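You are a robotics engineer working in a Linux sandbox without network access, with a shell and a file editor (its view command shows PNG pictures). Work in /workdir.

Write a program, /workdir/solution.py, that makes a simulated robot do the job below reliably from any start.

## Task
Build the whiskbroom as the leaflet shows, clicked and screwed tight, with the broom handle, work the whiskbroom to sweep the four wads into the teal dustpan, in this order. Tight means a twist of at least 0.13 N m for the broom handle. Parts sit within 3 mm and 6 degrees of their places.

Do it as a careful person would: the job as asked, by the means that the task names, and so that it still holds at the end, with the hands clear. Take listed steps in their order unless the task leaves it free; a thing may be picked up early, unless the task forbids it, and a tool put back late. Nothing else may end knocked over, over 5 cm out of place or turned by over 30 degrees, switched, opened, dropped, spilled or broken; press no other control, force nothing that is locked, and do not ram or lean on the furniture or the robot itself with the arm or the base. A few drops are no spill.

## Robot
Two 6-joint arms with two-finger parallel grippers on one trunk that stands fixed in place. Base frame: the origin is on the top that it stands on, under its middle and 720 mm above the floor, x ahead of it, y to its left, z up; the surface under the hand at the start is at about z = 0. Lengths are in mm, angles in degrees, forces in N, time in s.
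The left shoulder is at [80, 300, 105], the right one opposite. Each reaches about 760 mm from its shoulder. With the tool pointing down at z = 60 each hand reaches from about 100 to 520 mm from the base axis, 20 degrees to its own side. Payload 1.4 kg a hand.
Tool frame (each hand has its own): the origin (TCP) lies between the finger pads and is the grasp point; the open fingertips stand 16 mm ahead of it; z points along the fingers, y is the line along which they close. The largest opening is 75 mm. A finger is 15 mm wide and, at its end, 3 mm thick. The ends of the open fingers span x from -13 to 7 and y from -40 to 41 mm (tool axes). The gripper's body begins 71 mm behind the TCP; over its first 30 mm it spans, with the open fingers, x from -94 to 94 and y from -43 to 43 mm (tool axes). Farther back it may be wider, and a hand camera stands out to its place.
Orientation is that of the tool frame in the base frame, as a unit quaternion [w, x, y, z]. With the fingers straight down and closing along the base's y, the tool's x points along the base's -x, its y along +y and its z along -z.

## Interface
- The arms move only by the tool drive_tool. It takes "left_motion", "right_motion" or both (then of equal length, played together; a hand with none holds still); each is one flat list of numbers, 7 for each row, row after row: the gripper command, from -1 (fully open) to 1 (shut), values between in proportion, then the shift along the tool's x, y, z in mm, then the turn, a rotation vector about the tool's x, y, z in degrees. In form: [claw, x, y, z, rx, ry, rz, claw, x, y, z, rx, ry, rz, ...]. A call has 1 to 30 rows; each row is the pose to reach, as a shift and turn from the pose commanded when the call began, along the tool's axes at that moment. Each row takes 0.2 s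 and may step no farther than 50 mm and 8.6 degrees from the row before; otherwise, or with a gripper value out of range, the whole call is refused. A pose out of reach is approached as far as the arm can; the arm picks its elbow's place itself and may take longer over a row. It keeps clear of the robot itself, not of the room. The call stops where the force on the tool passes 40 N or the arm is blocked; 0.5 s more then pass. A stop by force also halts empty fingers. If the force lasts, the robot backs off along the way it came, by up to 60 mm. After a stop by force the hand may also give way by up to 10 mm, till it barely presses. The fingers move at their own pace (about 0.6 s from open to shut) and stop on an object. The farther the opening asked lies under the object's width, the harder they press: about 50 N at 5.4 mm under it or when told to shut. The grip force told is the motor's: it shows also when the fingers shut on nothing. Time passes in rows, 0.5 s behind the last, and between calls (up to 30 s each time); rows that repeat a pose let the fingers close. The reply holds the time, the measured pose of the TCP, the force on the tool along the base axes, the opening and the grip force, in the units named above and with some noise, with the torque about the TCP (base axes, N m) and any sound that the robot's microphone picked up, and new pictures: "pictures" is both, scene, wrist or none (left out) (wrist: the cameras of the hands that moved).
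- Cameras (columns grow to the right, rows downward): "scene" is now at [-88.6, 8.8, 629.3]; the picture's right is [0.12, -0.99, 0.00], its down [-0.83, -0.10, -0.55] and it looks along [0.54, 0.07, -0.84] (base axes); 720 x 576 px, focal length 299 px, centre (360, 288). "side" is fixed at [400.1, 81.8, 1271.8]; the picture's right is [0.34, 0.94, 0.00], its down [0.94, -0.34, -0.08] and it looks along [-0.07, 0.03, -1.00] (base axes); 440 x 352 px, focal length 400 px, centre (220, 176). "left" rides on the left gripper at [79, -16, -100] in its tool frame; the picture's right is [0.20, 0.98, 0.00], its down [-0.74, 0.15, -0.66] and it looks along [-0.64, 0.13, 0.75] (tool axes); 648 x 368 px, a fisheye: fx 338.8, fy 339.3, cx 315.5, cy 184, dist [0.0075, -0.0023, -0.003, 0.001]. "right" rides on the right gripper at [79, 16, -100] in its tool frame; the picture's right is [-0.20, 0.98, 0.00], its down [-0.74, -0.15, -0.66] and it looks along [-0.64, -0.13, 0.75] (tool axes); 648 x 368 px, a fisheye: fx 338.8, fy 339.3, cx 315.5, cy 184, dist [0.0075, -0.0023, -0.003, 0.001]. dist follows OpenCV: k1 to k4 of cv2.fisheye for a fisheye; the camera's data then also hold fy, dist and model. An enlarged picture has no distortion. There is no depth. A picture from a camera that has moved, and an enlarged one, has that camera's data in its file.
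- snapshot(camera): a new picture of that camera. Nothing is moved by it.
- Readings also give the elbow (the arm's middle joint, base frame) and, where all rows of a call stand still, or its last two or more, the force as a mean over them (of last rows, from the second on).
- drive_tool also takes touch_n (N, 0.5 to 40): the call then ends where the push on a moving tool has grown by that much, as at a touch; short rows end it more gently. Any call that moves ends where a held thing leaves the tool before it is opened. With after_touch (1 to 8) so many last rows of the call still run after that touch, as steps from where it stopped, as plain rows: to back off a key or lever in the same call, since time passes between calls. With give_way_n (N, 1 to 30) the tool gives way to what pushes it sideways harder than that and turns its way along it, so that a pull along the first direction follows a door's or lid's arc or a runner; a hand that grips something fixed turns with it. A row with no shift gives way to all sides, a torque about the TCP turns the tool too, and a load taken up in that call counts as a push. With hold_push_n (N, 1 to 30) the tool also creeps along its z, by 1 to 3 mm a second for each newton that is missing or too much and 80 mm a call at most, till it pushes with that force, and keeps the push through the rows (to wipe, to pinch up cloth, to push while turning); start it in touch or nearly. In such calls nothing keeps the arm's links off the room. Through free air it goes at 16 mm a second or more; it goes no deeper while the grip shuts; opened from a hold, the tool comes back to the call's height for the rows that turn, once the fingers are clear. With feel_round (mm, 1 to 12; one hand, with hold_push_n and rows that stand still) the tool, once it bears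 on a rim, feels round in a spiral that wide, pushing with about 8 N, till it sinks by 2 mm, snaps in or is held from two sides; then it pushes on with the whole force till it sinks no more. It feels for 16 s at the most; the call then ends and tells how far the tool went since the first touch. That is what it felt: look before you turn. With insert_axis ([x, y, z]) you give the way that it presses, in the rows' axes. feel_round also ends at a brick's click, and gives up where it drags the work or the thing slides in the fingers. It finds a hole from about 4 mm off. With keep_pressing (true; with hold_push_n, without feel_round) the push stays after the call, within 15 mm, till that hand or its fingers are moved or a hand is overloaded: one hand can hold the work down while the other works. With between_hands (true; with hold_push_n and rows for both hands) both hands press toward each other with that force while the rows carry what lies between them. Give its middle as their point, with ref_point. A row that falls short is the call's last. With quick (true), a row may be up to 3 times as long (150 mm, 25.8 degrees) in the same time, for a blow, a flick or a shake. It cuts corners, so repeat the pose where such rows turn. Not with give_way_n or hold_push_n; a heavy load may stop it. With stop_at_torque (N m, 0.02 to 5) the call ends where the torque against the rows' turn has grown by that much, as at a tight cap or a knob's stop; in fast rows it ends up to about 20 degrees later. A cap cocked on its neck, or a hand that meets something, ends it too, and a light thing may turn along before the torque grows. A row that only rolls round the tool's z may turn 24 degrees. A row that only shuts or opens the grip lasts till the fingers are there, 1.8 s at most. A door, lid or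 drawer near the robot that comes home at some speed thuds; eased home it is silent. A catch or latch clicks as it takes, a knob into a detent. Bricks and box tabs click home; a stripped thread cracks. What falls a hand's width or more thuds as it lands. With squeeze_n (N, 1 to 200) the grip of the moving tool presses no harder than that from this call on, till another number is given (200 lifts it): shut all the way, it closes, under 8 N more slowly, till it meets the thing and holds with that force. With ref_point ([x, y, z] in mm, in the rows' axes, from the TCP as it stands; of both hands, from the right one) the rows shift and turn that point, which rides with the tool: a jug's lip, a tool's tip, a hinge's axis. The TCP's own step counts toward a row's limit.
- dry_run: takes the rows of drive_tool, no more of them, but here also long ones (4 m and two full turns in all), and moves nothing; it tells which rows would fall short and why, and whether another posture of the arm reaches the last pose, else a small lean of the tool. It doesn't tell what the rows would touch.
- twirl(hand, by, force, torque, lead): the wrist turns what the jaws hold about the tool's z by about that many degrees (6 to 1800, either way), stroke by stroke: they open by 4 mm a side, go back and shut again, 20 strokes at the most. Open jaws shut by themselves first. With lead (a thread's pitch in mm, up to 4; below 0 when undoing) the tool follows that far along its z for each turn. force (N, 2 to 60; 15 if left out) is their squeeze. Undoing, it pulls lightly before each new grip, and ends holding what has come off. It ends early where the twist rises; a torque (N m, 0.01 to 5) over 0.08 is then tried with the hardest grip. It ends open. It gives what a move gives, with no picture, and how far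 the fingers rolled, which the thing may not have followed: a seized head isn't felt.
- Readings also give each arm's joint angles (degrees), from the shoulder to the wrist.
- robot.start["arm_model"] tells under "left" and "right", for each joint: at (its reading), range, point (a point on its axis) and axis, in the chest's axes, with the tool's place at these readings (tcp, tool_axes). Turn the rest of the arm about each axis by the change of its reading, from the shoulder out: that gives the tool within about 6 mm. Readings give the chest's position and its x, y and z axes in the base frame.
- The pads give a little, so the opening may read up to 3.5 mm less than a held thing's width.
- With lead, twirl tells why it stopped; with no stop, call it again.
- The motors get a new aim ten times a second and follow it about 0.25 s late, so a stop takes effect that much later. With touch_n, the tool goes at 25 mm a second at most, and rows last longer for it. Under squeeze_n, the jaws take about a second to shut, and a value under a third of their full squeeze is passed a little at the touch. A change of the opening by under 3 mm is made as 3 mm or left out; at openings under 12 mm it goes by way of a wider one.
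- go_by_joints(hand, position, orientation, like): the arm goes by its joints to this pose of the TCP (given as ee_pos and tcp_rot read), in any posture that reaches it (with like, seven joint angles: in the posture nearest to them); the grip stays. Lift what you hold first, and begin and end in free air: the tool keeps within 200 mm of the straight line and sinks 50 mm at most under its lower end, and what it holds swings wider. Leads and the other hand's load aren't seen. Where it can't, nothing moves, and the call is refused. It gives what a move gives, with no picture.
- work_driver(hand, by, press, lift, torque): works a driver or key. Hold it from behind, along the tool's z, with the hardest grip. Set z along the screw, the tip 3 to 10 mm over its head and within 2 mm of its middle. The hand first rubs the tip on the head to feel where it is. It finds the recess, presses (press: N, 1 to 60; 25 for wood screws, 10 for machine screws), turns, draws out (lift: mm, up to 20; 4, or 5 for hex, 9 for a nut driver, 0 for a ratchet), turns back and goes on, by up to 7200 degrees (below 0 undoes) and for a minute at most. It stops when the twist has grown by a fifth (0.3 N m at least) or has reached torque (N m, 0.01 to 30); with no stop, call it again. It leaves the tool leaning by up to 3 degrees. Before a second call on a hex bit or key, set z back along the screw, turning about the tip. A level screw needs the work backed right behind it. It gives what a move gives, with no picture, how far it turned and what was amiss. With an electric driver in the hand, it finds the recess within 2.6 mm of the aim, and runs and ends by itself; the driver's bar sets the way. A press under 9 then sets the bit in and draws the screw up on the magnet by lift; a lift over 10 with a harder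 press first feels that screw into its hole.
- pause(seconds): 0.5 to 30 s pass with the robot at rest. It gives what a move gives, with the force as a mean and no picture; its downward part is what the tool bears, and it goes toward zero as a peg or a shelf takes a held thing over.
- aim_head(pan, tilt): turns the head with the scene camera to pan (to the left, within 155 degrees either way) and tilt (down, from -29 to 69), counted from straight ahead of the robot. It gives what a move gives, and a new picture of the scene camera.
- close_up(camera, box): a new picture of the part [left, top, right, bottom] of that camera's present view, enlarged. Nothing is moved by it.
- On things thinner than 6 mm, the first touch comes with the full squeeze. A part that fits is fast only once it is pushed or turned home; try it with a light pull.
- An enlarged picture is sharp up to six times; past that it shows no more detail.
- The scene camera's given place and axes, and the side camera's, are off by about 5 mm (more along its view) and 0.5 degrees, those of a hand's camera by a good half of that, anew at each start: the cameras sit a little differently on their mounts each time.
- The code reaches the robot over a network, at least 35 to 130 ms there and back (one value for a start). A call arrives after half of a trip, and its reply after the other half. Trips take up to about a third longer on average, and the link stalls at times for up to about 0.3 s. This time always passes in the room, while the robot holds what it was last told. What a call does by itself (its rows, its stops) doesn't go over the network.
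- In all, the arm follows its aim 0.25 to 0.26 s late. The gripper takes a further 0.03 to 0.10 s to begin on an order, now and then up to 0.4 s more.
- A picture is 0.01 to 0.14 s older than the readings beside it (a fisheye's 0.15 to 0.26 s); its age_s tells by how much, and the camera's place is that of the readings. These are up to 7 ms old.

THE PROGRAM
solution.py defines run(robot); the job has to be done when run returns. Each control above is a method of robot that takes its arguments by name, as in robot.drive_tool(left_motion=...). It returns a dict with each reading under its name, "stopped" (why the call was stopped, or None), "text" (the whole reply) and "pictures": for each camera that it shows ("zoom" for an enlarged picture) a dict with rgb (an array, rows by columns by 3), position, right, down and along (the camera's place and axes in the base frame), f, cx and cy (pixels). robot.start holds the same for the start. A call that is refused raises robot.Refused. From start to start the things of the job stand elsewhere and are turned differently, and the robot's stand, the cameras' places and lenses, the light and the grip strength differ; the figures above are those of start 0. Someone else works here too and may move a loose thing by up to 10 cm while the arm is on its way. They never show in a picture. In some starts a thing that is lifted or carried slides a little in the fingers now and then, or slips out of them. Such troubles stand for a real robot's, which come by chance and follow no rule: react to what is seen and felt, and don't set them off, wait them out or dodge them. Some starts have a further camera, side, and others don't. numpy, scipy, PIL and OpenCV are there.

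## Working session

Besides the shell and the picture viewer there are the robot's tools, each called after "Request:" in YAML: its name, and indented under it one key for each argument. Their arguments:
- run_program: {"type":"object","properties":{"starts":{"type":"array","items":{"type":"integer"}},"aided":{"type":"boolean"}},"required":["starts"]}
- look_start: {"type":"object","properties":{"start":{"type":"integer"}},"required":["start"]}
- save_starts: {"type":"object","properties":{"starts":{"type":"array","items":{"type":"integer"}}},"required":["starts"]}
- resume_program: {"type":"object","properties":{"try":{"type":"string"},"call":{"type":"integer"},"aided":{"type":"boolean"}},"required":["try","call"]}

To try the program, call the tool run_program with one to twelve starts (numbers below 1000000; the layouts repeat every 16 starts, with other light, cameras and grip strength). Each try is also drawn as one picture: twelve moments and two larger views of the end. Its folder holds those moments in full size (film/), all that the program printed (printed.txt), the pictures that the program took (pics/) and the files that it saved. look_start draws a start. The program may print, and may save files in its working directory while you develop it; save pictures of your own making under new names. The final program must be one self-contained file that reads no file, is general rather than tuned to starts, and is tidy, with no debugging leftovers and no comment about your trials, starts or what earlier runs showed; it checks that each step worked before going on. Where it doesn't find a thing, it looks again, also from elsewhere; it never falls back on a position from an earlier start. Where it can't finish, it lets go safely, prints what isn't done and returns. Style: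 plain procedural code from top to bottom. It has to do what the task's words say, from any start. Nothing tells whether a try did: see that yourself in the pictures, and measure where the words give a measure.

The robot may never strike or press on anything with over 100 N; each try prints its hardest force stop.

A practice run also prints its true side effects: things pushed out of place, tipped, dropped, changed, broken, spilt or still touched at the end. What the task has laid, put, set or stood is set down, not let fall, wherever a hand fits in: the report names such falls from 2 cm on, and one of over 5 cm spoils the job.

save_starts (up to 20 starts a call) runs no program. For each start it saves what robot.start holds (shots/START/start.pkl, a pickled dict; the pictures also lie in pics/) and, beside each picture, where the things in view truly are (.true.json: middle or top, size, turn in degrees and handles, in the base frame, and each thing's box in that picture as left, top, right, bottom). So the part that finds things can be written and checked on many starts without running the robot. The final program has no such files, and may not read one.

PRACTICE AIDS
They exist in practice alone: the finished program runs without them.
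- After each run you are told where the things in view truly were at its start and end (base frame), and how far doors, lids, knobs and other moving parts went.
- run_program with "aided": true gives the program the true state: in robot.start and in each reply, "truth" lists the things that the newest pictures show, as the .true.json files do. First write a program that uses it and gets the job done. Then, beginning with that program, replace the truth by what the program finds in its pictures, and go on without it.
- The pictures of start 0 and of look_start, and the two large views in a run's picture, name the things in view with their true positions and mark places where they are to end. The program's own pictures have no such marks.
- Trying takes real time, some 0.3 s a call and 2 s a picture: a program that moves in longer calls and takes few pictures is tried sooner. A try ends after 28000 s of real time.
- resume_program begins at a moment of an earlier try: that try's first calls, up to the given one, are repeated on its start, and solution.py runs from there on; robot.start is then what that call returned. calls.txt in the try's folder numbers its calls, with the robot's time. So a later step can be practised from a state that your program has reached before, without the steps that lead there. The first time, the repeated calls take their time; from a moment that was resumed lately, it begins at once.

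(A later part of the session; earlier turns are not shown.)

```bash
cd /workdir && cat src/10_math.py src/20_arm.py src/30_shapes.py
```

```text
"""Build the whiskbroom in its jig and sweep the wads into the dustpan.

Lengths are in mm and angles in degrees. A pose is a 4 x 4 matrix. All places are
kept in the kit's frame: its origin is on the table under the middle of the jig,
x points away from the robot, y along the bristle bar to the left, and z up.
Each arm learns where it truly is in that frame from its own camera's pictures.
"""
import math

import cv2
import numpy as np
from scipy.optimize import least_squares, minimize
from scipy.spatial import ConvexHull
from scipy.spatial.distance import cdist


class Trouble(Exception):
    """A step could not be done; the message says which."""


# ---------------------------------------------------------------- poses

UP = np.array([0.0, 0.0, 1.0])


def unit(v):
    v = np.asarray(v, float)
    return v / np.maximum(np.linalg.norm(v, axis=-1, keepdims=True), 1e-12)


def length(v):
    return float(np.linalg.norm(v))


def wrap(angle, period=360.0):
    return (angle + period / 2) % period - period / 2


def heading(v):
    return math.degrees(math.atan2(v[1], v[0]))


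def angle_between(a, b):
    return math.degrees(math.acos(np.clip(unit(a) @ unit(b), -1, 1)))


def shift(x, y=None, z=None):
    pose = np.eye(4)
    pose[:3, 3] = x if y is None else (x, y, z)
    return pose


def turn(vector):
    pose = np.eye(4)
    pose[:3, :3] = cv2.Rodrigues(np.radians(np.asarray(vector, float)))[0]
    return pose


def turn_x(angle):
    return turn([angle, 0, 0])


def turn_y(angle):
    return turn([0, angle, 0])


def turn_z(angle):
    return turn([0, 0, angle])


def turn_vector(pose):
    """The rotation vector of a pose."""
    r = pose[:3, :3]
    v = np.array([r[2, 1] - r[1, 2], r[0, 2] - r[2, 0], r[1, 0] - r[0, 1]]) / 2
    sine, cosine = length(v), (np.trace(r) - 1) / 2
    if cosine < -0.99:
        return np.degrees(cv2.Rodrigues(np.ascontiguousarray(r))[0].ravel())
    return unit(v) * math.degrees(math.atan2(sine, cosine))


def inverse(pose):
    back = np.eye(4)
    back[:3, :3] = pose[:3, :3].T
    back[:3, 3] = -pose[:3, :3].T @ pose[:3, 3]
    return back


def carry(pose, points):
    return np.asarray(points, float) @ pose[:3, :3].T + pose[:3, 3]


def nudged(pose, change):
    """The pose shifted and turned about its own origin, along the outer axes."""
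    new = pose.copy()
    new[:3, :3] = turn(change[3:6])[:3, :3] @ pose[:3, :3]
    new[:3, 3] += change[:3]
    return new


def change_between(a, b):
    """The change that nudges pose a to pose b."""
    return np.r_[b[:3, 3] - a[:3, 3], turn_vector(b[:3, :3] @ a[:3, :3].T)]


def frame(origin, z, x):
    """The pose with this origin and z axis whose x axis is nearest to x."""
    pose = shift(origin)
    pose[:3, 2] = unit(z)
    pose[:3, 1] = unit(np.cross(z, x))
    pose[:3, 0] = np.cross(pose[:3, 1], pose[:3, 2])
    return pose


def leaning(point, toward, lean):
    """A tool pose with level jaws that leans from straight down toward a heading.

    With a lean above zero the camera is on the lower side.
    """
    return shift(point) @ turn_z(toward) @ turn_y(180 - lean)


# ---------------------------------------------------------------- arm model

SIDE = {"left": 1, "right": -1}
OTHER = {"left": "right", "right": "left"}
JOINT_RANGE = np.array([[-148, 173], [-88, 118], [24, 175], [-88, 88], [2, 178], [-118, 118.0]])
WRIST_TO_TOOL = np.array([44, 0, 166.2])
LINK_MASS = (0, 1.47, 0.98, 0.47, 0.4, 0.7)
JOINT_LEVER = np.array([8, 8, 7, 5, 4, 2.5])
FRICTION_LAG = np.array([0.2, 0.3, 0.35, 0.55, 0.55, 0.65])
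STIFFNESS = np.radians([360, 360, 360, 14.5, 11, 10])
PARKED = {"left": np.array([-35, 0, 75, 60, 90, 0.0]), "right": np.array([-10, 0, 75, 60, 90, 0.0])}

# An arm's calibration: base pose, joint offsets, camera mount, sag per N m, play.
BASE, OFFSET, MOUNT, SAG, PLAY = (slice(6 * i, 6 * i + 6) for i in range(5))
CALIBRATION_GUESS = np.r_[[0] * 18, 0, 0.04, 0.03, 0.27, 0.65, 0, -0.1, -0.05, -0.02, -0.03, -0.03, -0.1]
CALIBRATION_DOUBT = np.r_[45, 40, 6, 0.7, 1, 5, 0.01, 0.7, 1, 4, 3, 4, 4, 2.5, 4, 0.25, 0.25, 0.25,
                          0.001, 0.02, 0.04, 0.1, 0.2, 0.001, [0.04] * 6]

arms = {}
world = {}


def links(hand, joints):
    """The poses of the six links and of the tool by the drawing, in the base frame."""
    s = SIDE[hand]
    steps = (shift(60, 300 * s, 104.9) @ turn_z(-s * joints[0]),
             shift(20, 0, 0) @ turn_y(joints[1]),
             shift(0, 0, 264) @ turn_y(joints[2]),
             shift(-60, 0, 245) @ turn_y(joints[3]),
             shift(0, 0, 74) @ turn_x(-s * (joints[4] - 90)),
             turn_z(-s * joints[5]),
             shift(WRIST_TO_TOOL))
    poses = [steps[0]]
    for step in steps[1:]:
        poses.append(poses[-1] @ step)
    return poses


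def drawn_joints(hand, pose):
    """The joint angles for a tool pose, or an array of poses, in the base frame."""
    s = SIDE[hand]
    r = pose[..., :3, :3]
    x, y, z = np.moveaxis(pose[..., :3, 3] - r @ WRIST_TO_TOOL - (60, 300 * s, 104.9), -1, 0)
    swing = np.arctan2(y, x)
    aside = [np.cos(swing) * r[..., 1, i] - np.sin(swing) * r[..., 0, i] for i in range(3)]
    pitch = np.arctan2(np.cos(swing) * r[..., 0, 2] + np.sin(swing) * r[..., 1, 2], r[..., 2, 2]) % (2 * np.pi)
    out, high = np.hypot(x, y) - 20 - 74 * np.sin(pitch), z - 74 * np.cos(pitch)
    forearm = math.hypot(60, 245)
    bend = np.arccos(np.clip((out ** 2 + high ** 2 - 264 ** 2 - forearm ** 2) / (2 * 264 * forearm), -1, 1))
    shoulder = np.arctan2(out, high) - np.arctan2(forearm * np.sin(bend), 264 + forearm * np.cos(bend))
    elbow = bend + math.atan2(60, 245)
    return np.degrees(np.stack([-s * swing, shoulder, elbow, pitch - shoulder - elbow,
                                np.pi / 2 + s * np.arcsin(np.clip(aside[2], -1, 1)),
                                -s * np.arctan2(aside[0], aside[1])], -1))


def joint_axes(hand, poses):
    s = SIDE[hand]
    return np.array([-s * poses[0][:3, 2], poses[1][:3, 1], poses[2][:3, 1], poses[3][:3, 1],
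                     -s * poses[4][:3, 0], -s * poses[5][:3, 2]])


def weight_torques(hand, joints):
    """The torque of the arm's own weight on each joint, in N m."""
    poses = links(hand, joints)
    at = np.array([pose[:3, 3] for pose in poses[:6]])
    centres = np.array([at[0], (at[1] + at[2]) / 2, (at[2] + at[3]) / 2, 0.3 * at[3] + 0.7 * at[4],
                        carry(poses[5], [0, 0, 10]), carry(poses[5], [5, 0, 90])])
    levers = np.array([LINK_MASS[i:] @ (centres[i:] - at[i]) for i in range(6)])
    return (joint_axes(hand, poses) * np.cross(levers, -9.81 * UP)).sum(1) / 1000


def base_pose(calibration):
    return nudged(np.eye(4), calibration[BASE])


def true_links(hand, joints):
    """Where the links and the tool truly are when the joints read like this."""
    c = arms[hand]["calibration"]
    base = base_pose(c)
    return [base @ pose for pose in links(hand, joints + c[OFFSET] + c[SAG] * weight_torques(hand, joints))]


def lead_for(hand, joints, point, force, torque=(0, 0, 0)):
    """How far each joint's aim must lead for the tool to bear with a force at a point and with a torque."""
    poses = true_links(hand, joints)
    levers = (point - np.array([pose[:3, 3] for pose in poses[:6]])) / 1000
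    torques = (joint_axes(hand, poses) * (np.cross(levers, force) + torque)).sum(1)
    return torques * (1 / STIFFNESS + arms[hand]["calibration"][SAG])


def tool_at(hand, joints):
    return true_links(hand, joints)[-1]


def rough_joints(hand, poses):
    """The joint readings for tool poses if the arm did not sag."""
    c = arms[hand]["calibration"]
    return drawn_joints(hand, inverse(base_pose(c)) @ poses) - c[OFFSET]


def joints_for(hand, pose, spare=1.5):
    """The joint readings that truly bring the tool to a pose, or None if it is out of reach."""
    joints = rough_joints(hand, pose)
    if joint_room(joints) < spare - 1:
        return None
    joints = joints - arms[hand]["calibration"][SAG] * weight_torques(hand, joints)
    return joints if joint_room(joints) >= spare else None


def joint_room(joints):
    """How far the nearest joint is from its end stop; a nearly stretched elbow counts as one."""
    return np.minimum(joints - JOINT_RANGE[:, 0], JOINT_RANGE[:, 1] - joints).min(-1)


def read_pose(hand):
    """The tool's pose in the base frame as the motors tell it."""
    reading = world["reading"]
    w, *v = unit(reading[hand + "_tcp_rot"])
    return shift(reading[hand + "_ee_pos"]) @ turn(unit(v) * 2 * math.degrees(math.atan2(length(v), w)))


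def read_joints(hand):
    return drawn_joints(hand, read_pose(hand))


def arm_state(hand):
    """The joint readings, the weight on each joint and the side from which each is pulled."""
    joints = read_joints(hand)
    return joints, weight_torques(hand, joints), arms[hand]["pull"]


def note_aim(hand, aim):
    """Keep track of how a new aim takes up first the friction and then the play of each joint."""
    arm = arms[hand]
    ahead = arm["lag"] + aim - arm["aim"]
    arm["aim"], arm["lag"] = aim, np.clip(ahead, -FRICTION_LAG, FRICTION_LAG)
    arm["pull"] = np.clip(arm["pull"] + (ahead - arm["lag"]) / 0.1, -1, 1)


def tool_in_state(hand, state, c):
    joints, torques, pull = state
    return base_pose(c) @ links(hand, joints + c[OFFSET] + c[SAG] * torques + c[PLAY] * pull)[-1]


def camera_mount(hand, c):
    return nudged(arms[hand]["mount"], c[MOUNT])


def tool_now(hand):
    return tool_in_state(hand, arm_state(hand), arms[hand]["calibration"])


def opening(hand):
    return world["reading"][hand + "_width"]


def recalibrate(hand):
    """Fit the arm's calibration to all camera poses that were measured on the kit."""
    arm = arms[hand]

    def misfit(c):
        mount = camera_mount(hand, c)
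        rows = [(c - CALIBRATION_GUESS) / CALIBRATION_DOUBT]
        for state, camera, weight in arm["fixes"]:
            row = weight @ change_between(camera, tool_in_state(hand, state, c) @ mount)
            rows.append(row / (1 + row @ row / 20) ** 0.25)
        if "mount seen" in arm:
            rows.append(arm["mount seen"][1] @ change_between(arm["mount seen"][0], mount))
        return np.concatenate(rows)

    fit = least_squares(misfit, arm["calibration"], x_scale=np.minimum(CALIBRATION_DOUBT, 3), max_nfev=8)
    arm["calibration"], arm["doubt"] = fit.x, np.linalg.inv(fit.jac.T @ fit.jac)


def expected_camera(hand, state):
    """Where the calibration puts the hand's camera, and the covariance of that pose."""
    c = arms[hand]["calibration"]
    cameras = [tool_in_state(hand, state, c + d) @ camera_mount(hand, c + d)
               for d in np.vstack([np.zeros(len(c)), 0.001 * np.eye(len(c))])]
    slopes = np.array([change_between(cameras[0], camera) for camera in cameras[1:]]).T / 0.001
    return cameras[0], slopes @ arms[hand]["doubt"] @ slopes.T


# ---------------------------------------------------------------- shapes
# A solid is a convex body: its corners, its planes and its edges with the two faces at each.


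def solid(corners):
    corners = np.asarray(corners, float)
    hull = ConvexHull(corners)
    edges, faces = [], []
    for i, triangle in enumerate(hull.simplices):
        for k, j in enumerate(hull.neighbors[i]):
            if j > i and hull.equations[i, :3] @ hull.equations[j, :3] < 0.9999:
                edges.append(corners[np.delete(triangle, k)])
                faces.append(hull.equations[[i, j], :3])
    return {"corners": corners[hull.vertices], "planes": np.unique(hull.equations.round(5), axis=0),
            "edges": np.array(edges), "faces": np.array(faces)}


def block(xs, ys, zs):
    return solid([(x, y, z) for x in xs for y in ys for z in zs])


def box(half_x, half_y, z0, z1, x=0.0, y=0.0):
    return block((x - half_x, x + half_x), (y - half_y, y + half_y), (z0, z1))


def circle(radius, z, sides=24):
    a = np.arange(sides) * 2 * np.pi / sides
    return np.c_[radius * np.cos(a), radius * np.sin(a), np.full(sides, z)]


def drum(*rings, sides=24):
    """A round solid through rings given as (radius, z)."""
    return solid(np.vstack([circle(radius, z, sides) for radius, z in rings]))


def outline(points):
    """The edges of a closed polygon."""
    points = np.asarray(points, float)
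    return np.stack([points, np.roll(points, -1, 0)], 1)


def rectangle(half_x, half_y, z, x=0.0, y=0.0):
    return outline([(x + a * half_x, y + b * half_y, z) for a, b in ((-1, -1), (1, -1), (1, 1), (-1, 1))])


def placed_planes(shape, pose):
    """The planes of each solid of a shape that stands at a pose."""
    out = []
    for body in shape:
        normals = body["planes"][:, :3] @ pose[:3, :3].T
        out.append(np.c_[normals, body["planes"][:, 3] - normals @ pose[:3, 3]])
    return out


def ray_span(planes, origin, rays):
    """How far along each ray it enters and leaves a solid."""
    slope = rays @ planes[:, :3].T
    slope[np.abs(slope) < 1e-9] = 1e-9
    t = -(planes[:, :3] @ origin + planes[:, 3]) / slope
    return np.where(slope < 0, t, -1e9).max(1), np.where(slope > 0, t, 1e9).min(1)


def hidden(solids, eye, points, depth=0.7):
    """Which points lie behind one of the solids as seen from the eye."""
    far = np.linalg.norm(points - eye, axis=1)
    rays = (points - eye) / far[:, None]
    out = np.zeros(len(points), bool)
    for planes in solids:
        enter, leave = ray_span(planes, eye, rays)
        out |= np.minimum(leave, far) - np.maximum(enter, 0) > depth
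    return out


def gaps(solids, points):
    """About how far each point is from the nearest of the solids; below zero inside one."""
    firsts = np.cumsum([0] + [len(planes) for planes in solids[:-1]])
    planes = np.vstack(solids)
    return np.maximum.reduceat(points @ planes[:, :3].T + planes[:, 3], firsts, axis=1).min(1)


def finger_shape(width, side, pad=0.0):
    """One finger in the tool's frame: a plate that is given by x, thickness and z of its corners."""
    pieces = (((6.5, 3, 15.5), (-6.5, 3, 15.5), (-55, 18, -38), (-55, 25, -69), (9.5, 25, -69), (8, 14, -30)),
              ((-55, 18, -38), (-94, 24, -51), (-94, 25, -69), (-55, 25, -69)))
    return [solid([(x + math.copysign(pad, x), side * (width / 2 + y), z + pad)
                   for x, thick, z in piece for y in (-pad, thick + pad)]) for piece in pieces]


def gripper_shape(width, pad=1.5):
    return [block((-96, 9), (-46, 46), (-200, -60))] + finger_shape(width, 1, pad) + finger_shape(width, -1, pad)


# The kit.
MAT_TOP = 9.3
BAR_TOP = 101.0
HOLDER_TOP = 41.3
SLOTS = [25.5 * (i - 2.5) for i in range(6)]
HOLDERS = [(x, y) for x in (-150, -40) for y in (155, 215, 275)]
MAT = box(119.8, 299.6, 0, MAT_TOP, x=-90.1)
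POSTS = [box(24, 9, MAT_TOP, 97, y=y) for y in (-89, 89)]
HOLDER_BLOCKS = [box(12, 16.8, MAT_TOP, HOLDER_TOP, x, y) for x, y in HOLDERS]
BAR = [box(15, 88, 89, BAR_TOP)]
BAR_LINES = np.vstack([rectangle(15, 88, BAR_TOP)] + [rectangle(5.9, 10.85, BAR_TOP, y=y) for y in SLOTS])
GRID_LINES = np.array([[(-30.4 + 50 * i, -295, MAT_TOP), (-30.4 + 50 * i, 295, MAT_TOP)] for i in range(-3, 2)]
                      + [[(-205, 29.6 + 50 * i, MAT_TOP), (25, 29.6 + 50 * i, MAT_TOP)] for i in range(-6, 6)])
MAT_LINES = rectangle(119.8, 299.6, MAT_TOP, x=-90.1)
HANDLE_PEG = (-95, -190, MAT_TOP)
SPARE_PEG = box(8, 8, MAT_TOP, 21, -95, -265)
LEAFLET = [solid([(x, y, z) for x, z in ((-2, 0), (188, 267), (195, 0), (195, 267)) for y in (-213, 213)])]

# The parts, each with its origin in the middle of its underside as it stands in the broom.
TUFT = [solid(np.vstack([box(6, 12, 1, 2)["corners"], box(5.3, 10.3, 70, 70.7)["corners"]])), box(5.8, 10.7, 70.7, 84.3),
        solid(np.vstack([box(9, 12.2, 84.3, 95.5)["corners"], box(7.5, 10.7, 96, 97)["corners"]]))]
SHOULDER = [solid([(x, side * y, z) for x in (-15, 15) for side in (-1, 1)
                   for y, z in ((83, 0), (83, 16), (69, 26.5), (16, 47.7))]),
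            drum((12, 47.7), (12, 54)), drum((5, 54), (5, 74.8), (3.8, 76), sides=12)]
COLLAR = [drum((14.5, 0), (14.5, 12))]
HANDLE = [drum((10.5, 0), (10.5, 58)), drum((8.5, 58), (8.5, 113.7), (7.25, 115))]
SLEEVE = [drum((12.6, 0), (12.6, 47))]
RING = shift(0, 0, 19) @ turn_y(90)
CAP = [drum((12.5, 0), (12.5, 11.5), (10.5, 13.5)),
       solid(carry(RING, drum((6.8, -1.75), (7.75, 0), (6.8, 1.75), sides=16)["corners"]))]


def holes(radius, *heights):
    return np.vstack([outline(circle(radius, z, 16)) for z in heights])


def part(shape, colours, lines=np.zeros((0, 2, 3)), lying=()):
    """What a thing looks like: its solids with their colours, further lines on it, and how it may rest."""
    corners = np.vstack([body["corners"] for body in shape])
    centre = (corners.min(0) + corners.max(0)) / 2
    rests = [tip @ shift(-centre) for tip in [np.eye(4), *lying]]
    return {"shape": shape, "colours": colours, "lines": lines, "centre": centre,
            "radius": np.linalg.norm(corners - centre, axis=1).max(),
            "rests": [shift(0, 0, -carry(rest, corners)[:, 2].min()) @ rest for rest in rests]}


TUFTS = [f"tuft {i + 1}" for i in range(6)]
PARTS = {"bar": part(BAR, ["orange"], BAR_LINES[4:]),
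         "shoulder": part(SHOULDER, ["orange"] * 3, rectangle(10.7, 78, 0), [turn_y(90)]),
         "collar": part(COLLAR, ["teal"], holes(5.8, 0, 12), [turn_y(90)]),
         "handle": part(HANDLE, ["white"] * 2, lying=[turn_y(91)]),
         "sleeve": part(SLEEVE, ["black"], holes(9.1, 0, 47), [turn_y(90)]),
         "cap": part(CAP, ["teal"] * 2, holes(9.1, 0),
                     [turn_y(tip) @ turn_z(spin) for tip in (90, 124) for spin in (0, 45, 90, 135)]),
         **{name: part(TUFT, ["brown", "black", "black"], lying=[turn_y(88), turn_x(90)]) for name in TUFTS}}
```

```bash
cd /workdir && cat src/40_see.py src/45_parts.py
```

```text
# ---------------------------------------------------------------- pictures

# Spaces that the arms keep out of until they have been looked at.
UNSEEN = ("parts' space", "leaflet's space", "dustpan's space", "work space")


def call(control, **arguments):
    """Use one of the robot's controls and keep its readings."""
    reply = getattr(world["robot"], control)(**arguments)
    if "left_ee_pos" in reply:
        world["reading"] = reply
    world["heard"] += str(reply.get("heard", ""))
    return reply


def take_picture(hand, target=None, radius=0.0):
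    """An enlarged picture by a hand's camera of a ball round the target, or a wide one."""
    arm = arms[hand]
    state = arm_state(hand)
    tool = tool_in_state(hand, state, arm["calibration"])
    camera = tool @ camera_mount(hand, arm["calibration"])
    window = [60, 0, 570, 200]
    if target is not None:
        focal, centre, (height, width) = arm["lens"]
        seen = carry(inverse(camera), target)
        off_axis = math.atan2(length(seen[:2]), seen[2])
        u, v = unit(seen[:2]) * off_axis * focal + centre
        half = np.clip(math.atan2(radius, length(seen)) * focal + max(0, 8 - v), 40, 300)
        u, v = np.clip(u, half, width - half), np.clip(v, 8, height - 8)
        tall = min(half, v, height - v)
        window = [int(round(x)) for x in (u - half, v - tall, u + half, v + tall)]
    shot = call("close_up", camera=hand, box=window)["pictures"]["zoom"]
    view = {"hand": hand, "state": state, "camera": camera, "opening": opening(hand), "rgb": shot["rgb"],
            "f": shot["f"], "centre": np.array([shot["cx"], shot["cy"]]),
            "size": np.array(shot["rgb"].shape[1::-1])}
    view["log"] = np.log(cv2.GaussianBlur(shot["rgb"].astype(np.float32), (0, 0), 0.8) + 20)
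    view["hands"] = {}
    for side in SIDE:
        view["hands"][side] = placed_planes(gripper_shape(opening(side)), tool_now(side))
        if "held" in arms[side]:
            name, in_tool = arms[side]["held"]
            view["hands"][name] = placed_planes(PARTS[name]["shape"], tool_now(side) @ in_tool)
    return view


def project(view, points, camera=None):
    seen = carry(inverse(view["camera"] if camera is None else camera), points)
    return seen[..., :2] / np.maximum(seen[..., 2:], 1e-3) * view["f"] + view["centre"]


def rays_through(view, pixels):
    return unit(np.c_[(pixels - view["centre"]) / view["f"], np.ones(len(pixels))] @ view["camera"][:3, :3].T)


def in_picture(view, pixels, border=0):
    return ((pixels > border) & (pixels < view["size"] - border)).all(-1)


def sample(image, pixels):
    """The image's values at pixels given in an array of any shape."""
    flat = pixels.reshape(-1, 2) - 0.5
    grid = np.zeros((len(flat) // 1000 + 1, 1000, 2), np.float32)
    grid.reshape(-1, 2)[:len(flat)] = flat
    values = cv2.remap(image, grid[..., 0], grid[..., 1], cv2.INTER_LINEAR, borderMode=cv2.BORDER_REPLICATE)
    return values.reshape((-1,) + image.shape[2:])[:len(flat)].reshape(pixels.shape[:-1] + image.shape[2:])


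def own_gripper(view):
    """The solids of the gripper that carries the view's camera."""
    mount = camera_mount(view["hand"], arms[view["hand"]]["calibration"])
    return placed_planes(gripper_shape(view["opening"]), view["camera"] @ inverse(mount))


def edge_profiles(view, lines, screens, reach, thin):
    """How strong an edge, or a thin bright line, is up to reach pixels to both sides of lines in space.

    Gives the points on the lines that can be seen, their pixels, the directions across the
    lines, the steps along these directions and the strength at each step.
    """
    eye = view["camera"][:3, 3]
    spans = lines[:, 1] - lines[:, 0]
    in_pixels = (np.linalg.norm(np.cross(spans, unit(lines.mean(1) - eye)), axis=1) * view["f"]
                 / np.linalg.norm(lines.mean(1) - eye, axis=1))
    counts = np.clip(in_pixels / 14, 1, 80).astype(int)
    which = np.repeat(np.arange(len(lines)), counts)
    part = np.concatenate([(np.arange(n) + 0.5) / n for n in counts])
    points = lines[which, 0] + spans[which] * part[:, None]
    pixels = project(view, points)
    keep = in_picture(view, pixels, 8) & (in_pixels[which] > 1.5)
    keep[keep] = ~hidden(screens, eye, points[keep])
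    which, points, pixels = which[keep], points[keep], pixels[keep]
    along = unit(project(view, points + 0.5 * unit(spans[which])) - pixels)
    across = along[:, ::-1] * (1, -1)
    wide = 1 + int(thin and view["f"] > 600) + int(thin and view["f"] > 1200)
    steps = np.arange(-reach - 3 * wide, reach + 3.01 * wide, 0.5)
    strip = along * np.minimum(7, 0.35 * in_pixels[which])[:, None]
    profile = sample(view["log"], pixels[:, None, None] + across[:, None, None] * steps[:, None, None]
                     + strip[:, None, None] * np.linspace(-1, 1, 9)[:, None]).mean(2)
    middle = np.arange(6 * wide, len(steps) - 6 * wide)
    if thin:
        grey = profile.mean(2)
        strength = grey[:, middle] - np.maximum(grey[:, middle - 5 * wide], grey[:, middle + 5 * wide])
    else:
        strength = np.linalg.norm(profile[:, middle + 2] - profile[:, middle - 2], axis=2)
    return points, pixels, across, steps[middle], strength


def find_edges(view, lines, screens, reach, thin=False, together=False):
    """Find the edges that belong to lines in space; together, they must agree on one shift in the picture.

    Gives for each find the point on its line, the pixel found and the direction of the
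    search, and the number of places that were tried.
    """
    points, pixels, across, steps, strength = edge_profiles(view, lines, screens, reach, thin)
    rows = np.arange(len(points))
    favour = 1 - 0.4 * (steps / reach) ** 2
    if together and len(points):
        blur = max(1.0, reach / 12)
        votes = cv2.GaussianBlur(cv2.dilate(np.minimum(strength, 0.2), np.ones((1, int(2 * blur) | 1))), (0, 1), 2 * blur)
        shifts = np.mgrid[-1:1:41j, -1:1:41j].reshape(2, -1).T * reach
        shifts = shifts[np.linalg.norm(shifts, axis=1) < reach - 0.5]
        totals = votes[rows, ((shifts @ across.T + reach) * 2).astype(int)].sum(1)
        moved = across @ shifts[(totals * (1 - 0.15 * (shifts ** 2).sum(1) / reach ** 2)).argmax()]
        favour = 1 - 0.6 * ((steps - moved[:, None]) / (3 * blur)) ** 2
    best = np.clip((strength * favour).argmax(1), 1, len(steps) - 2)
    before, peak, after = (strength[rows, best + i] for i in (-1, 0, 1))
    found = steps[best] + 0.5 * np.clip(0.5 * (before - after) / np.minimum(before - 2 * peak + after, -1e-9), -1, 1)
    good = (peak >= before) & (peak >= after) & ((0.012 < peak) & (peak < 0.15) if thin else peak > 0.06)
    return points[good], (pixels + across * found[:, None])[good], across[good], len(points)


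def robust_fit(misfit, size, scale, prior):
    """Gauss-Newton from zero with Cauchy weights: the solution, its misfit and its information."""
    x = np.zeros(size)
    for _ in range(4):
        error, held = misfit(x), prior(x)
        slopes = np.array([(misfit(x + d) - error) / 0.01 for d in np.eye(size) * 0.01]).T
        stiff = np.array([(prior(x + d) - held) / 0.01 for d in np.eye(size) * 0.01]).T
        weighted = slopes.T / (1 + (error / scale) ** 2)
        information = weighted @ slopes
        x = x - np.linalg.solve(information + stiff.T @ stiff, weighted @ error + stiff.T @ held)
    return x, misfit(x), information


# ---------------------------------------------------------------- finding the kit

def warmth(view):
    """How much redder than blue each pixel is than the grey gripper, and whether it is free of the gripper."""
    smooth = cv2.GaussianBlur(view["rgb"].astype(np.float32), (0, 0), 1.5) + 4
    warm = np.log(smooth[..., 0] / smooth[..., 2])
    pixels = np.mgrid[4:view["size"][0]:8, 4:view["size"][1]:8].T.astype(float)
    eye = view["camera"][:3, 3]
    covered = hidden(own_gripper(view), eye, eye + 400 * rays_through(view, pixels.reshape(-1, 2)))
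    free = cv2.resize((~covered).reshape(pixels.shape[:2]).astype(np.float32), tuple(view["size"]))
    return np.dstack([warm - np.median(warm[free < 0.1]), free])


def colour_costs(view, changes):
    """How badly the colours of the kit and the table fit the picture if its camera is nudged in these ways."""
    bodies = ([(MAT, 0.0), (box(190, 400, -10, 0, x=-110), 0.65), (BAR[0], 1.1)]
              + [(body, 0.7) for body in POSTS + HOLDER_BLOCKS]
              + [(box(6, 10, HOLDER_TOP, 84, x, y), 0.9) for x, y in HOLDERS]
              + [(box(9, 12, 84, 106, x, y), 0.0) for x, y in HOLDERS])
    if "warmth" not in view:
        view["warmth"] = warmth(view)
    eye, axes = view["camera"][:3, 3], view["camera"][:3, :3]
    rays = rays_through(view, np.mgrid[-60:view["size"][0] + 60:6, -60:view["size"][1] + 60:6].T.reshape(-1, 2))
    depth, which = np.full(len(rays), 800.0), np.full(len(rays), -1)
    for i, (body, _) in enumerate(bodies):
        enter, leave = ray_span(body["planes"], eye, rays)
        nearer = (enter < leave) & (enter > 0) & (enter < depth)
        depth[nearer], which[nearer] = enter[nearer], i
    keep = np.random.default_rng(0).random(len(rays)) < np.select([which > 1, which >= 0], [0.4, 0.1], 0)
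    points, expected = (rays * depth[:, None])[keep], np.array([colour for _, colour in bodies])[which[keep]]
    costs = []
    for batch in np.array_split(changes, len(changes) // 200 + 1):
        seen = (points - batch[:, None, :3]) @ np.array([turn(change[3:])[:3, :3] @ axes for change in batch])
        pixels = seen[..., :2] / np.maximum(seen[..., 2:], 1) * view["f"] + view["centre"]
        values = sample(view["warmth"], pixels)
        weight = values[..., 1] * in_picture(view, pixels)
        costs.append(((weight * np.minimum(np.abs(values[..., 0] - expected), 0.4)).sum(1) + 12) / (weight.sum(1) + 40))
    return np.concatenate(costs)


def rough_fix(view, doubt):
    """Bring the view's camera near its true pose by colours; doubt is the covariance of its error."""
    chance = np.random.default_rng(0)
    for count in (3000, 1000, 600, 400, 400, 400):
        changes = chance.multivariate_normal(np.zeros(6), doubt, count)
        best = changes[np.argsort(colour_costs(view, changes))[:24]]
        view["camera"] = nudged(view["camera"], best[:8].mean(0))
        doubt = 1.3 * np.cov(best.T) + 0.05 * doubt


def fine_fix(view, reaches, doubt):
    """Fit the view's camera pose to the lines of the mat and the bar.

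    doubt is how far the pose may be off beforehand. Gives the share of the expected
    lines that were found, and the information that the picture holds about the pose.
    """
    expected = view["camera"]
    stiffness = 1 / np.repeat(doubt, 3)
    edges = MAT_LINES if "shoulder" in world["built"] else np.vstack([MAT_LINES, BAR_LINES])
    for reach in reaches:
        screens = all_solids(UNSEEN) + own_gripper(view)
        finds = [find_edges(view, GRID_LINES, screens, reach, thin=True), find_edges(view, edges, screens, reach)]
        points, pixels, across = (np.vstack([find[i] for find in finds]) for i in range(3))
        if len(points) < 20:
            view["camera"] = expected
            return 0.0, None
        camera = view["camera"]
        change, error, information = robust_fit(
            lambda x: ((project(view, points, nudged(camera, x)) - pixels) * across).sum(1), 6, reach / 4,
            lambda x: stiffness * change_between(expected, nudged(camera, x)))
        view["camera"] = nudged(camera, change)
    return (np.abs(error) < reach / 3).sum() / (finds[0][3] + finds[1][3]), information


def fix_on_kit(view):
    """Calibrate the view's arm further by this picture; tells whether the kit was found in it."""
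    hand = view["hand"]
    known = len(arms[hand]["fixes"])
    expected, doubt = expected_camera(hand, view["state"])
    view["camera"] = expected
    if max(np.diag(doubt) / np.repeat([2.5, 0.5], 3) ** 2) > 1:
        rough_fix(view, 1.5 * doubt)
    share, information = fine_fix(view, (12, 9, 6, 4, 3, 2) if known < 4 else (8, 5, 3, 2), (8, 2))
    if not known and share > 0.3:
        squares = np.array([(x, y, 0, 0, 0, 0) for x in (-50, 0, 50) for y in (-100, -50, 0, 50, 100)])
        view["camera"] = nudged(view["camera"], squares[colour_costs(view, squares).argmin()])
        share, information = fine_fix(view, (6, 4, 3, 2), (8, 2))
    view["share"] = share
    if share > 0.5:
        spread = np.linalg.inv(information + 1e-4 * np.eye(6)) + np.diag(np.repeat([0.35, 0.08], 3) ** 2)
        surprise = change_between(expected, view["camera"])
        if surprise @ np.linalg.solve(doubt + spread, surprise) < 70:
            arms[hand]["fixes"].append((view["state"], view["camera"], np.linalg.cholesky(np.linalg.inv(spread)).T))
            recalibrate(hand)
            return True
    view["camera"] = expected
    return False


# ---------------------------------------------------------------- finding parts

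# Bounds on the logarithms of red over green, green over blue and brightness, all against the grey mat.
COLOURS = {"teal": ((-3, -0.35, -2.5), (-0.28, 0.12, 1)),
           "orange": ((0.25, 0.49, -1.3), (0.52, 1.0, 0.8)),
           "brown": ((0.22, 0.42, -1.8), (0.6, 1.1, -0.15)),
           "black": ((-0.25, -0.25, -4), (0.3, 0.32, -0.72)),
           "white": ((-0.08, -0.09, 0.12), (0.15, 0.16, 2))}
GROUND = ("table", "mat", "room", "leaflet")


def tones(view):
    if "tones" not in view:
        smooth = np.log(cv2.GaussianBlur(view["rgb"].astype(np.float32), (0, 0), 1.0) + 4) - arms[view["hand"]]["grey"]
        view["tones"] = (smooth @ np.array([[1, 0, 1 / 3], [-1, 1, 1 / 3], [0, -1, 1 / 3]])).astype(np.float32)
    return view["tones"]


def learn_grey(hand, views):
    """Note how the mat looks to the hand's camera."""
    points = np.mgrid[-200:20:10, -120:120:10, MAT_TOP:MAT_TOP + 1].reshape(3, -1).T
    samples = [np.zeros((0, 3))]
    for view in views:
        pixels = project(view, points)
        seen = in_picture(view, pixels) & ~hidden(all_solids(UNSEEN) + own_gripper(view), view["camera"][:3, 3], points)
        samples.append(sample(view["rgb"], pixels[seen]))
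    arms[hand]["grey"] = np.log(np.median(np.vstack(samples), 0) + 4)


def likeness(view, colour, points):
    """From -1 to 1, how much the picture has this colour where it shows the points; 0 outside it."""
    pixels = project(view, points)
    low, high = COLOURS[colour]
    seen = sample(tones(view), pixels)
    return np.clip((np.minimum(seen - low, high - seen) / (0.05, 0.07, 0.2)).min(-1), -1, 1) * in_picture(view, pixels)


def screens_in(view, but):
    """The solids of all things and of both hands, by name."""
    solids = {name: thing["planes"] for name, thing in world["things"].items() if name not in UNSEEN}
    return {name: planes for name, planes in {**solids, **view["hands"]}.items() if name not in but}


def evidence(view, name, colour, points):
    """How much the picture speaks for a part at the points, given that known things may be in the way."""
    values = likeness(view, colour, points)
    eye = view["camera"][:3, 3]
    beyond = eye + unit(points - eye) * (np.linalg.norm(points - eye, axis=1)[:, None] + 400)
    for other, planes in screens_in(view, GROUND + (name,)).items():
        alike = {colour, colour.replace("brown", "orange"), colour.replace("orange", "brown")} & set(
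            PARTS[other]["colours"] if other in PARTS else ["black"] * (other in SIDE))
        doubtful = np.flatnonzero(values != 0 if alike else values < 0)
        values[doubtful[hidden(planes, eye, beyond[doubtful])]] = 0
    return values


def ground_level(points):
    """The height of the table, the mat or a holder under points."""
    flat = np.asarray(points)[..., :2]
    tops = [(body["corners"].min(0), body["corners"].max(0)) for body in [MAT] + HOLDER_BLOCKS]
    return np.max([high[2] * ((flat > low[:2]) & (flat < high[:2])).all(-1) for low, high in tops], 0)


def middle_of(name, pose):
    return carry(pose, PARTS[name]["centre"])


def likely_places(name, views, centre, radius):
    """A few places on the table or the mat round a centre where the pictures agree on the part's colour."""
    part = PARTS[name]
    grid = np.moveaxis(np.mgrid[-radius:radius:6, -radius:radius:6], 0, -1) + np.asarray(centre[:2], float)
    flat = grid.reshape(-1, 2)
    votes = np.zeros(len(flat))
    for height in {round(carry(rest, part["centre"])[2] / 8) * 8 for rest in part["rests"]}:
        points = np.c_[flat, ground_level(flat) + height]
        some = np.flatnonzero(sum(likeness(view, part["colours"][0], points) > 0 for view in views) >= min(2, len(views)))
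        some = some[gaps(all_solids(UNSEEN + (name, "table", "mat")), points[some]) > 0]
        votes[some] = np.maximum(votes[some], sum(evidence(view, name, part["colours"][0], points[some]) for view in views))
    votes = cv2.GaussianBlur(votes.reshape(grid.shape[:2]), (0, 0), part["radius"] / 20).ravel()
    places = []
    least = max(0.2, votes.max() / 4)
    while len(places) < 4 and votes.max() > least:
        places.append(flat[votes.argmax()])
        votes[np.linalg.norm(flat - places[-1], axis=1) < max(20, part["radius"] / 2)] = 0
    return places


def patches(name, views, centre):
    """Small pictures of the evidence for a part round a place, all to the same scale."""
    part = PARTS[name]
    out = []
    for view in views:
        eye = view["camera"][:3, 3]
        far = length(centre - eye)
        patch = {"camera": frame(eye, centre - eye, view["camera"][:3, 0]), "centre": np.array([40.0, 40.0]),
                 "f": 40 * far / (1.3 * part["radius"] + 10)}
        points = eye + far * rays_through(patch, np.mgrid[0:80, 0:80].T.reshape(-1, 2))
        maps = {colour: evidence(view, name, colour, points).reshape(80, 80) for colour in set(part["colours"])}
        patch["maps"] = np.array([np.zeros((80, 80))] + [maps[colour] for colour in part["colours"]])
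        if max(values.max() for values in maps.values()) > 0:
            out.append(patch)
    return out


def silhouette(name, patch, pose):
    """Which of the part's solids, counted from 1, each pixel of a patch shows."""
    labels = np.zeros((80, 80), np.uint8)
    for i, body in enumerate(PARTS[name]["shape"]):
        corners = np.clip(project(patch, carry(pose, body["corners"])), -999, 999) * 16
        cv2.fillConvexPoly(labels, cv2.convexHull(corners.astype(np.int32)), i + 1, shift=4)
    return labels


def colour_score(name, small, pose):
    return sum(np.take_along_axis(patch["maps"], silhouette(name, patch, pose)[None], 0).sum() for patch in small)


def colour_match(name, views, pose):
    """From 0 to 1, how well the part's outline at a pose matches the blots of its colour."""
    match, either = 0.0, 30.0
    for patch in patches(name, views, middle_of(name, pose)):
        labels = silhouette(name, patch, pose)
        inside = np.take_along_axis(patch["maps"], labels[None], 0)
        around = patch["maps"].max(0)[(cv2.dilate(labels, np.ones((9, 9))) > 0) & (labels == 0)]
        match, either = match + inside.clip(0).sum(), either + np.abs(inside).sum() + around.sum()
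    return match / either


def climb(name, small, pose, axes):
    """Shift and turn a pose along some of the six axes for as long as the colours fit better."""
    part = PARTS[name]
    best = colour_score(name, small, pose)
    for step in (0.24, 0.12, 0.06, 0.03, 0.015):
        better = True
        while better:
            better = False
            for change in np.vstack([np.eye(6)[axes], -np.eye(6)[axes]]) * np.repeat([part["radius"], 80], 3) * step:
                trial = nudged(pose @ shift(part["centre"]), change) @ shift(-part["centre"])
                score = colour_score(name, small, trial)
                if score > best + 0.5:
                    pose, best, better = trial, score, True
    return best, pose


def visible_lines(name, pose, eye):
    """The outline and the sharp edges that a part at a pose turns toward the eye."""
    eye = carry(inverse(pose), eye)
    lines = [PARTS[name]["lines"]]
    for body in PARTS[name]["shape"]:
        facing = ((eye - body["edges"][:, :1]) * body["faces"]).sum(2) > 0
        sharp = (body["faces"][:, 0] * body["faces"][:, 1]).sum(1) < 0.65
        lines.append(body["edges"][(facing[:, 0] != facing[:, 1]) | (facing[:, 0] & sharp)])
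    return carry(pose, np.vstack(lines))


def fit_edges(views, poses, about, doubt, reach):
    """Move parts, given as poses by name, together until their edges lie on those in the pictures.

    doubt is how far they may be off along and round the axes of the pose about, and reach
    how far to search. Gives the motion and the share of the expected edges that were found.
    """
    def motion(change):
        return about @ nudged(np.eye(4), change) @ inverse(about)

    change = np.zeros(6)
    scales = [view["f"] / length(about[:3, 3] - view["camera"][:3, 3]) for view in views]
    for span in (reach, reach / 2, 1.2, 0.7):
        moved = {name: motion(change) @ pose for name, pose in poses.items()}
        own = [planes for name, pose in moved.items() for planes in placed_planes(PARTS[name]["shape"], pose)]
        finds = []
        for view, scale in zip(views, scales):
            lines = np.vstack([visible_lines(name, pose, view["camera"][:3, 3]) for name, pose in moved.items()])
            screens = own + sum(screens_in(view, poses).values(), [])
            finds.append(find_edges(view, lines, screens, max(2.0, span * scale), together=span > 1.2))
        count = sum(len(find[0]) for find in finds)
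        if count < 8:
            return np.eye(4), 0.0
        back, noise = inverse(motion(change)), 0.3 * math.sqrt(1 + count / 20)

        def misfit(x):
            return np.concatenate([((project(view, carry(motion(change + x) @ back, points)) - pixels) * across).sum(1)
                                   / scale / noise for view, scale, (points, pixels, across, _) in zip(views, scales, finds)])

        step, error, _ = robust_fit(misfit, 6, span / 2.5 / noise, lambda x: (change + x) / doubt)
        change = change + step
    return motion(change), (np.abs(error) * noise < 0.5).sum() / sum(find[3] for find in finds)


def refit(name, views, pose, reach=3.0):
    """Fit a resting part to its edges; one that stands nearly upright is taken to stand straight."""
    centre = PARTS[name]["centre"]
    motion, share = fit_edges(views, {name: pose}, shift(carry(pose, centre)), np.array([9, 9, 4, 6, 6, 12.0]), reach)
    pose = motion @ pose
    if angle_between(pose[:3, 2], UP) < 80 / PARTS[name]["radius"]:
        pose = frame(carry(pose, centre), UP, pose[:3, 0]) @ shift(-centre)
        motion, share = fit_edges(views, {name: pose}, shift(carry(pose, centre)), np.array([3, 3, 2, 0.1, 0.1, 8]), 1.2)
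        pose = motion @ pose
    return pose, share


def best_pose(name, views, place, level=None):
    """The pose of a part that rests near a place, however it is turned, and how well that fits from 0 to 1."""
    part = PARTS[name]
    foot = np.r_[place[:2], ground_level(place) if level is None else level]
    small = patches(name, views, carry(shift(foot) @ part["rests"][-1], part["centre"]))
    trials = []
    for rest in part["rests"]:
        seeds = [shift(foot) @ turn_z(yaw) @ rest for yaw in range(0, 360, 20)]
        seeds.sort(key=lambda seed: -colour_score(name, small, seed))
        trials += [climb(name, small, seed, [0, 1, 5]) for seed in seeds[:max(2, 8 // len(part["rests"]))]]
    results = []
    for _, pose in sorted(trials, key=lambda trial: -trial[0])[:5]:
        for start in (pose, climb(name, small, pose, list(range(6)))[1]):
            fitted, share = refit(name, views, start)
            results.append((share + colour_score(name, small, fitted) / max(max(trial[0] for trial in trials), 1), share, fitted))
    _, share, pose = max(results, key=lambda result: result[0])
    return pose, (share + colour_match(name, views, pose)) / 2


def find_parts(names, views, centre, radius):
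    """Note where the pictures show these parts; of parts with one colour, the best fits are taken first."""
    for name in names:
        world["things"].pop(name, None)
    for colour in COLOURS:
        results = []
        for name in [name for name in names if PARTS[name]["colours"][0] == colour]:
            tried = []
            for place in likely_places(name, views, centre, radius):
                if all(length(place - other) > PARTS[name]["radius"] for other in tried):
                    pose, fit = best_pose(name, views, place)
                    results.append((fit, name, pose))
                    tried += [middle_of(name, pose)[:2]] * int(fit > 0.6)
        taken = {}
        for fit, name, pose in sorted(results, key=lambda result: -result[0]):
            if fit > 0.45 and name not in taken and all(length(middle_of(name, pose) - other) > 15 for other in taken.values()):
                taken[name] = middle_of(name, pose)
                put_part(name, pose)


def find_leaflet(views):
    """Find the leaflet, which leans back behind the jig, by its white margin against the table."""
    along = np.arange(-200, 201, 25)
    paper = [(0.72 * z, y, z) for z in (3, 15) for y in along] + [(0.72 * z, y, z) for z in (20, 35, 50) for y in (-205, 205)]
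    beside = [(x, y, 0) for x in (-3, -18) for y in along] + [(0.72 * z, y, z) for z in (20, 35, 50) for y in (-216, 216)]
    signs = np.repeat([1, -1], [len(paper), len(beside)])
    chance = np.random.default_rng(0)
    mean, spread = np.array([100, -200, 0.0]), np.array([35, 50, 4.0])
    for count in (3000, 500, 300, 300):
        trials = mean + spread * chance.normal(size=(count, 3))
        points = np.array([carry(shift(x, y, 0) @ turn_z(yaw), paper + beside) for x, y, yaw in trials])
        scores = sum(likeness(view, "white", points).clip(0) @ signs for view in views)
        best = trials[np.argsort(-scores)[:12]]
        mean, spread = best.mean(0), 1.5 * best.std(0) + (0.5, 2, 0.2)
    if scores.max() > 40:
        put_thing("leaflet", LEAFLET, shift(*mean[:2], 0) @ turn_z(mean[2]))
        del world["things"]["leaflet's space"]
```

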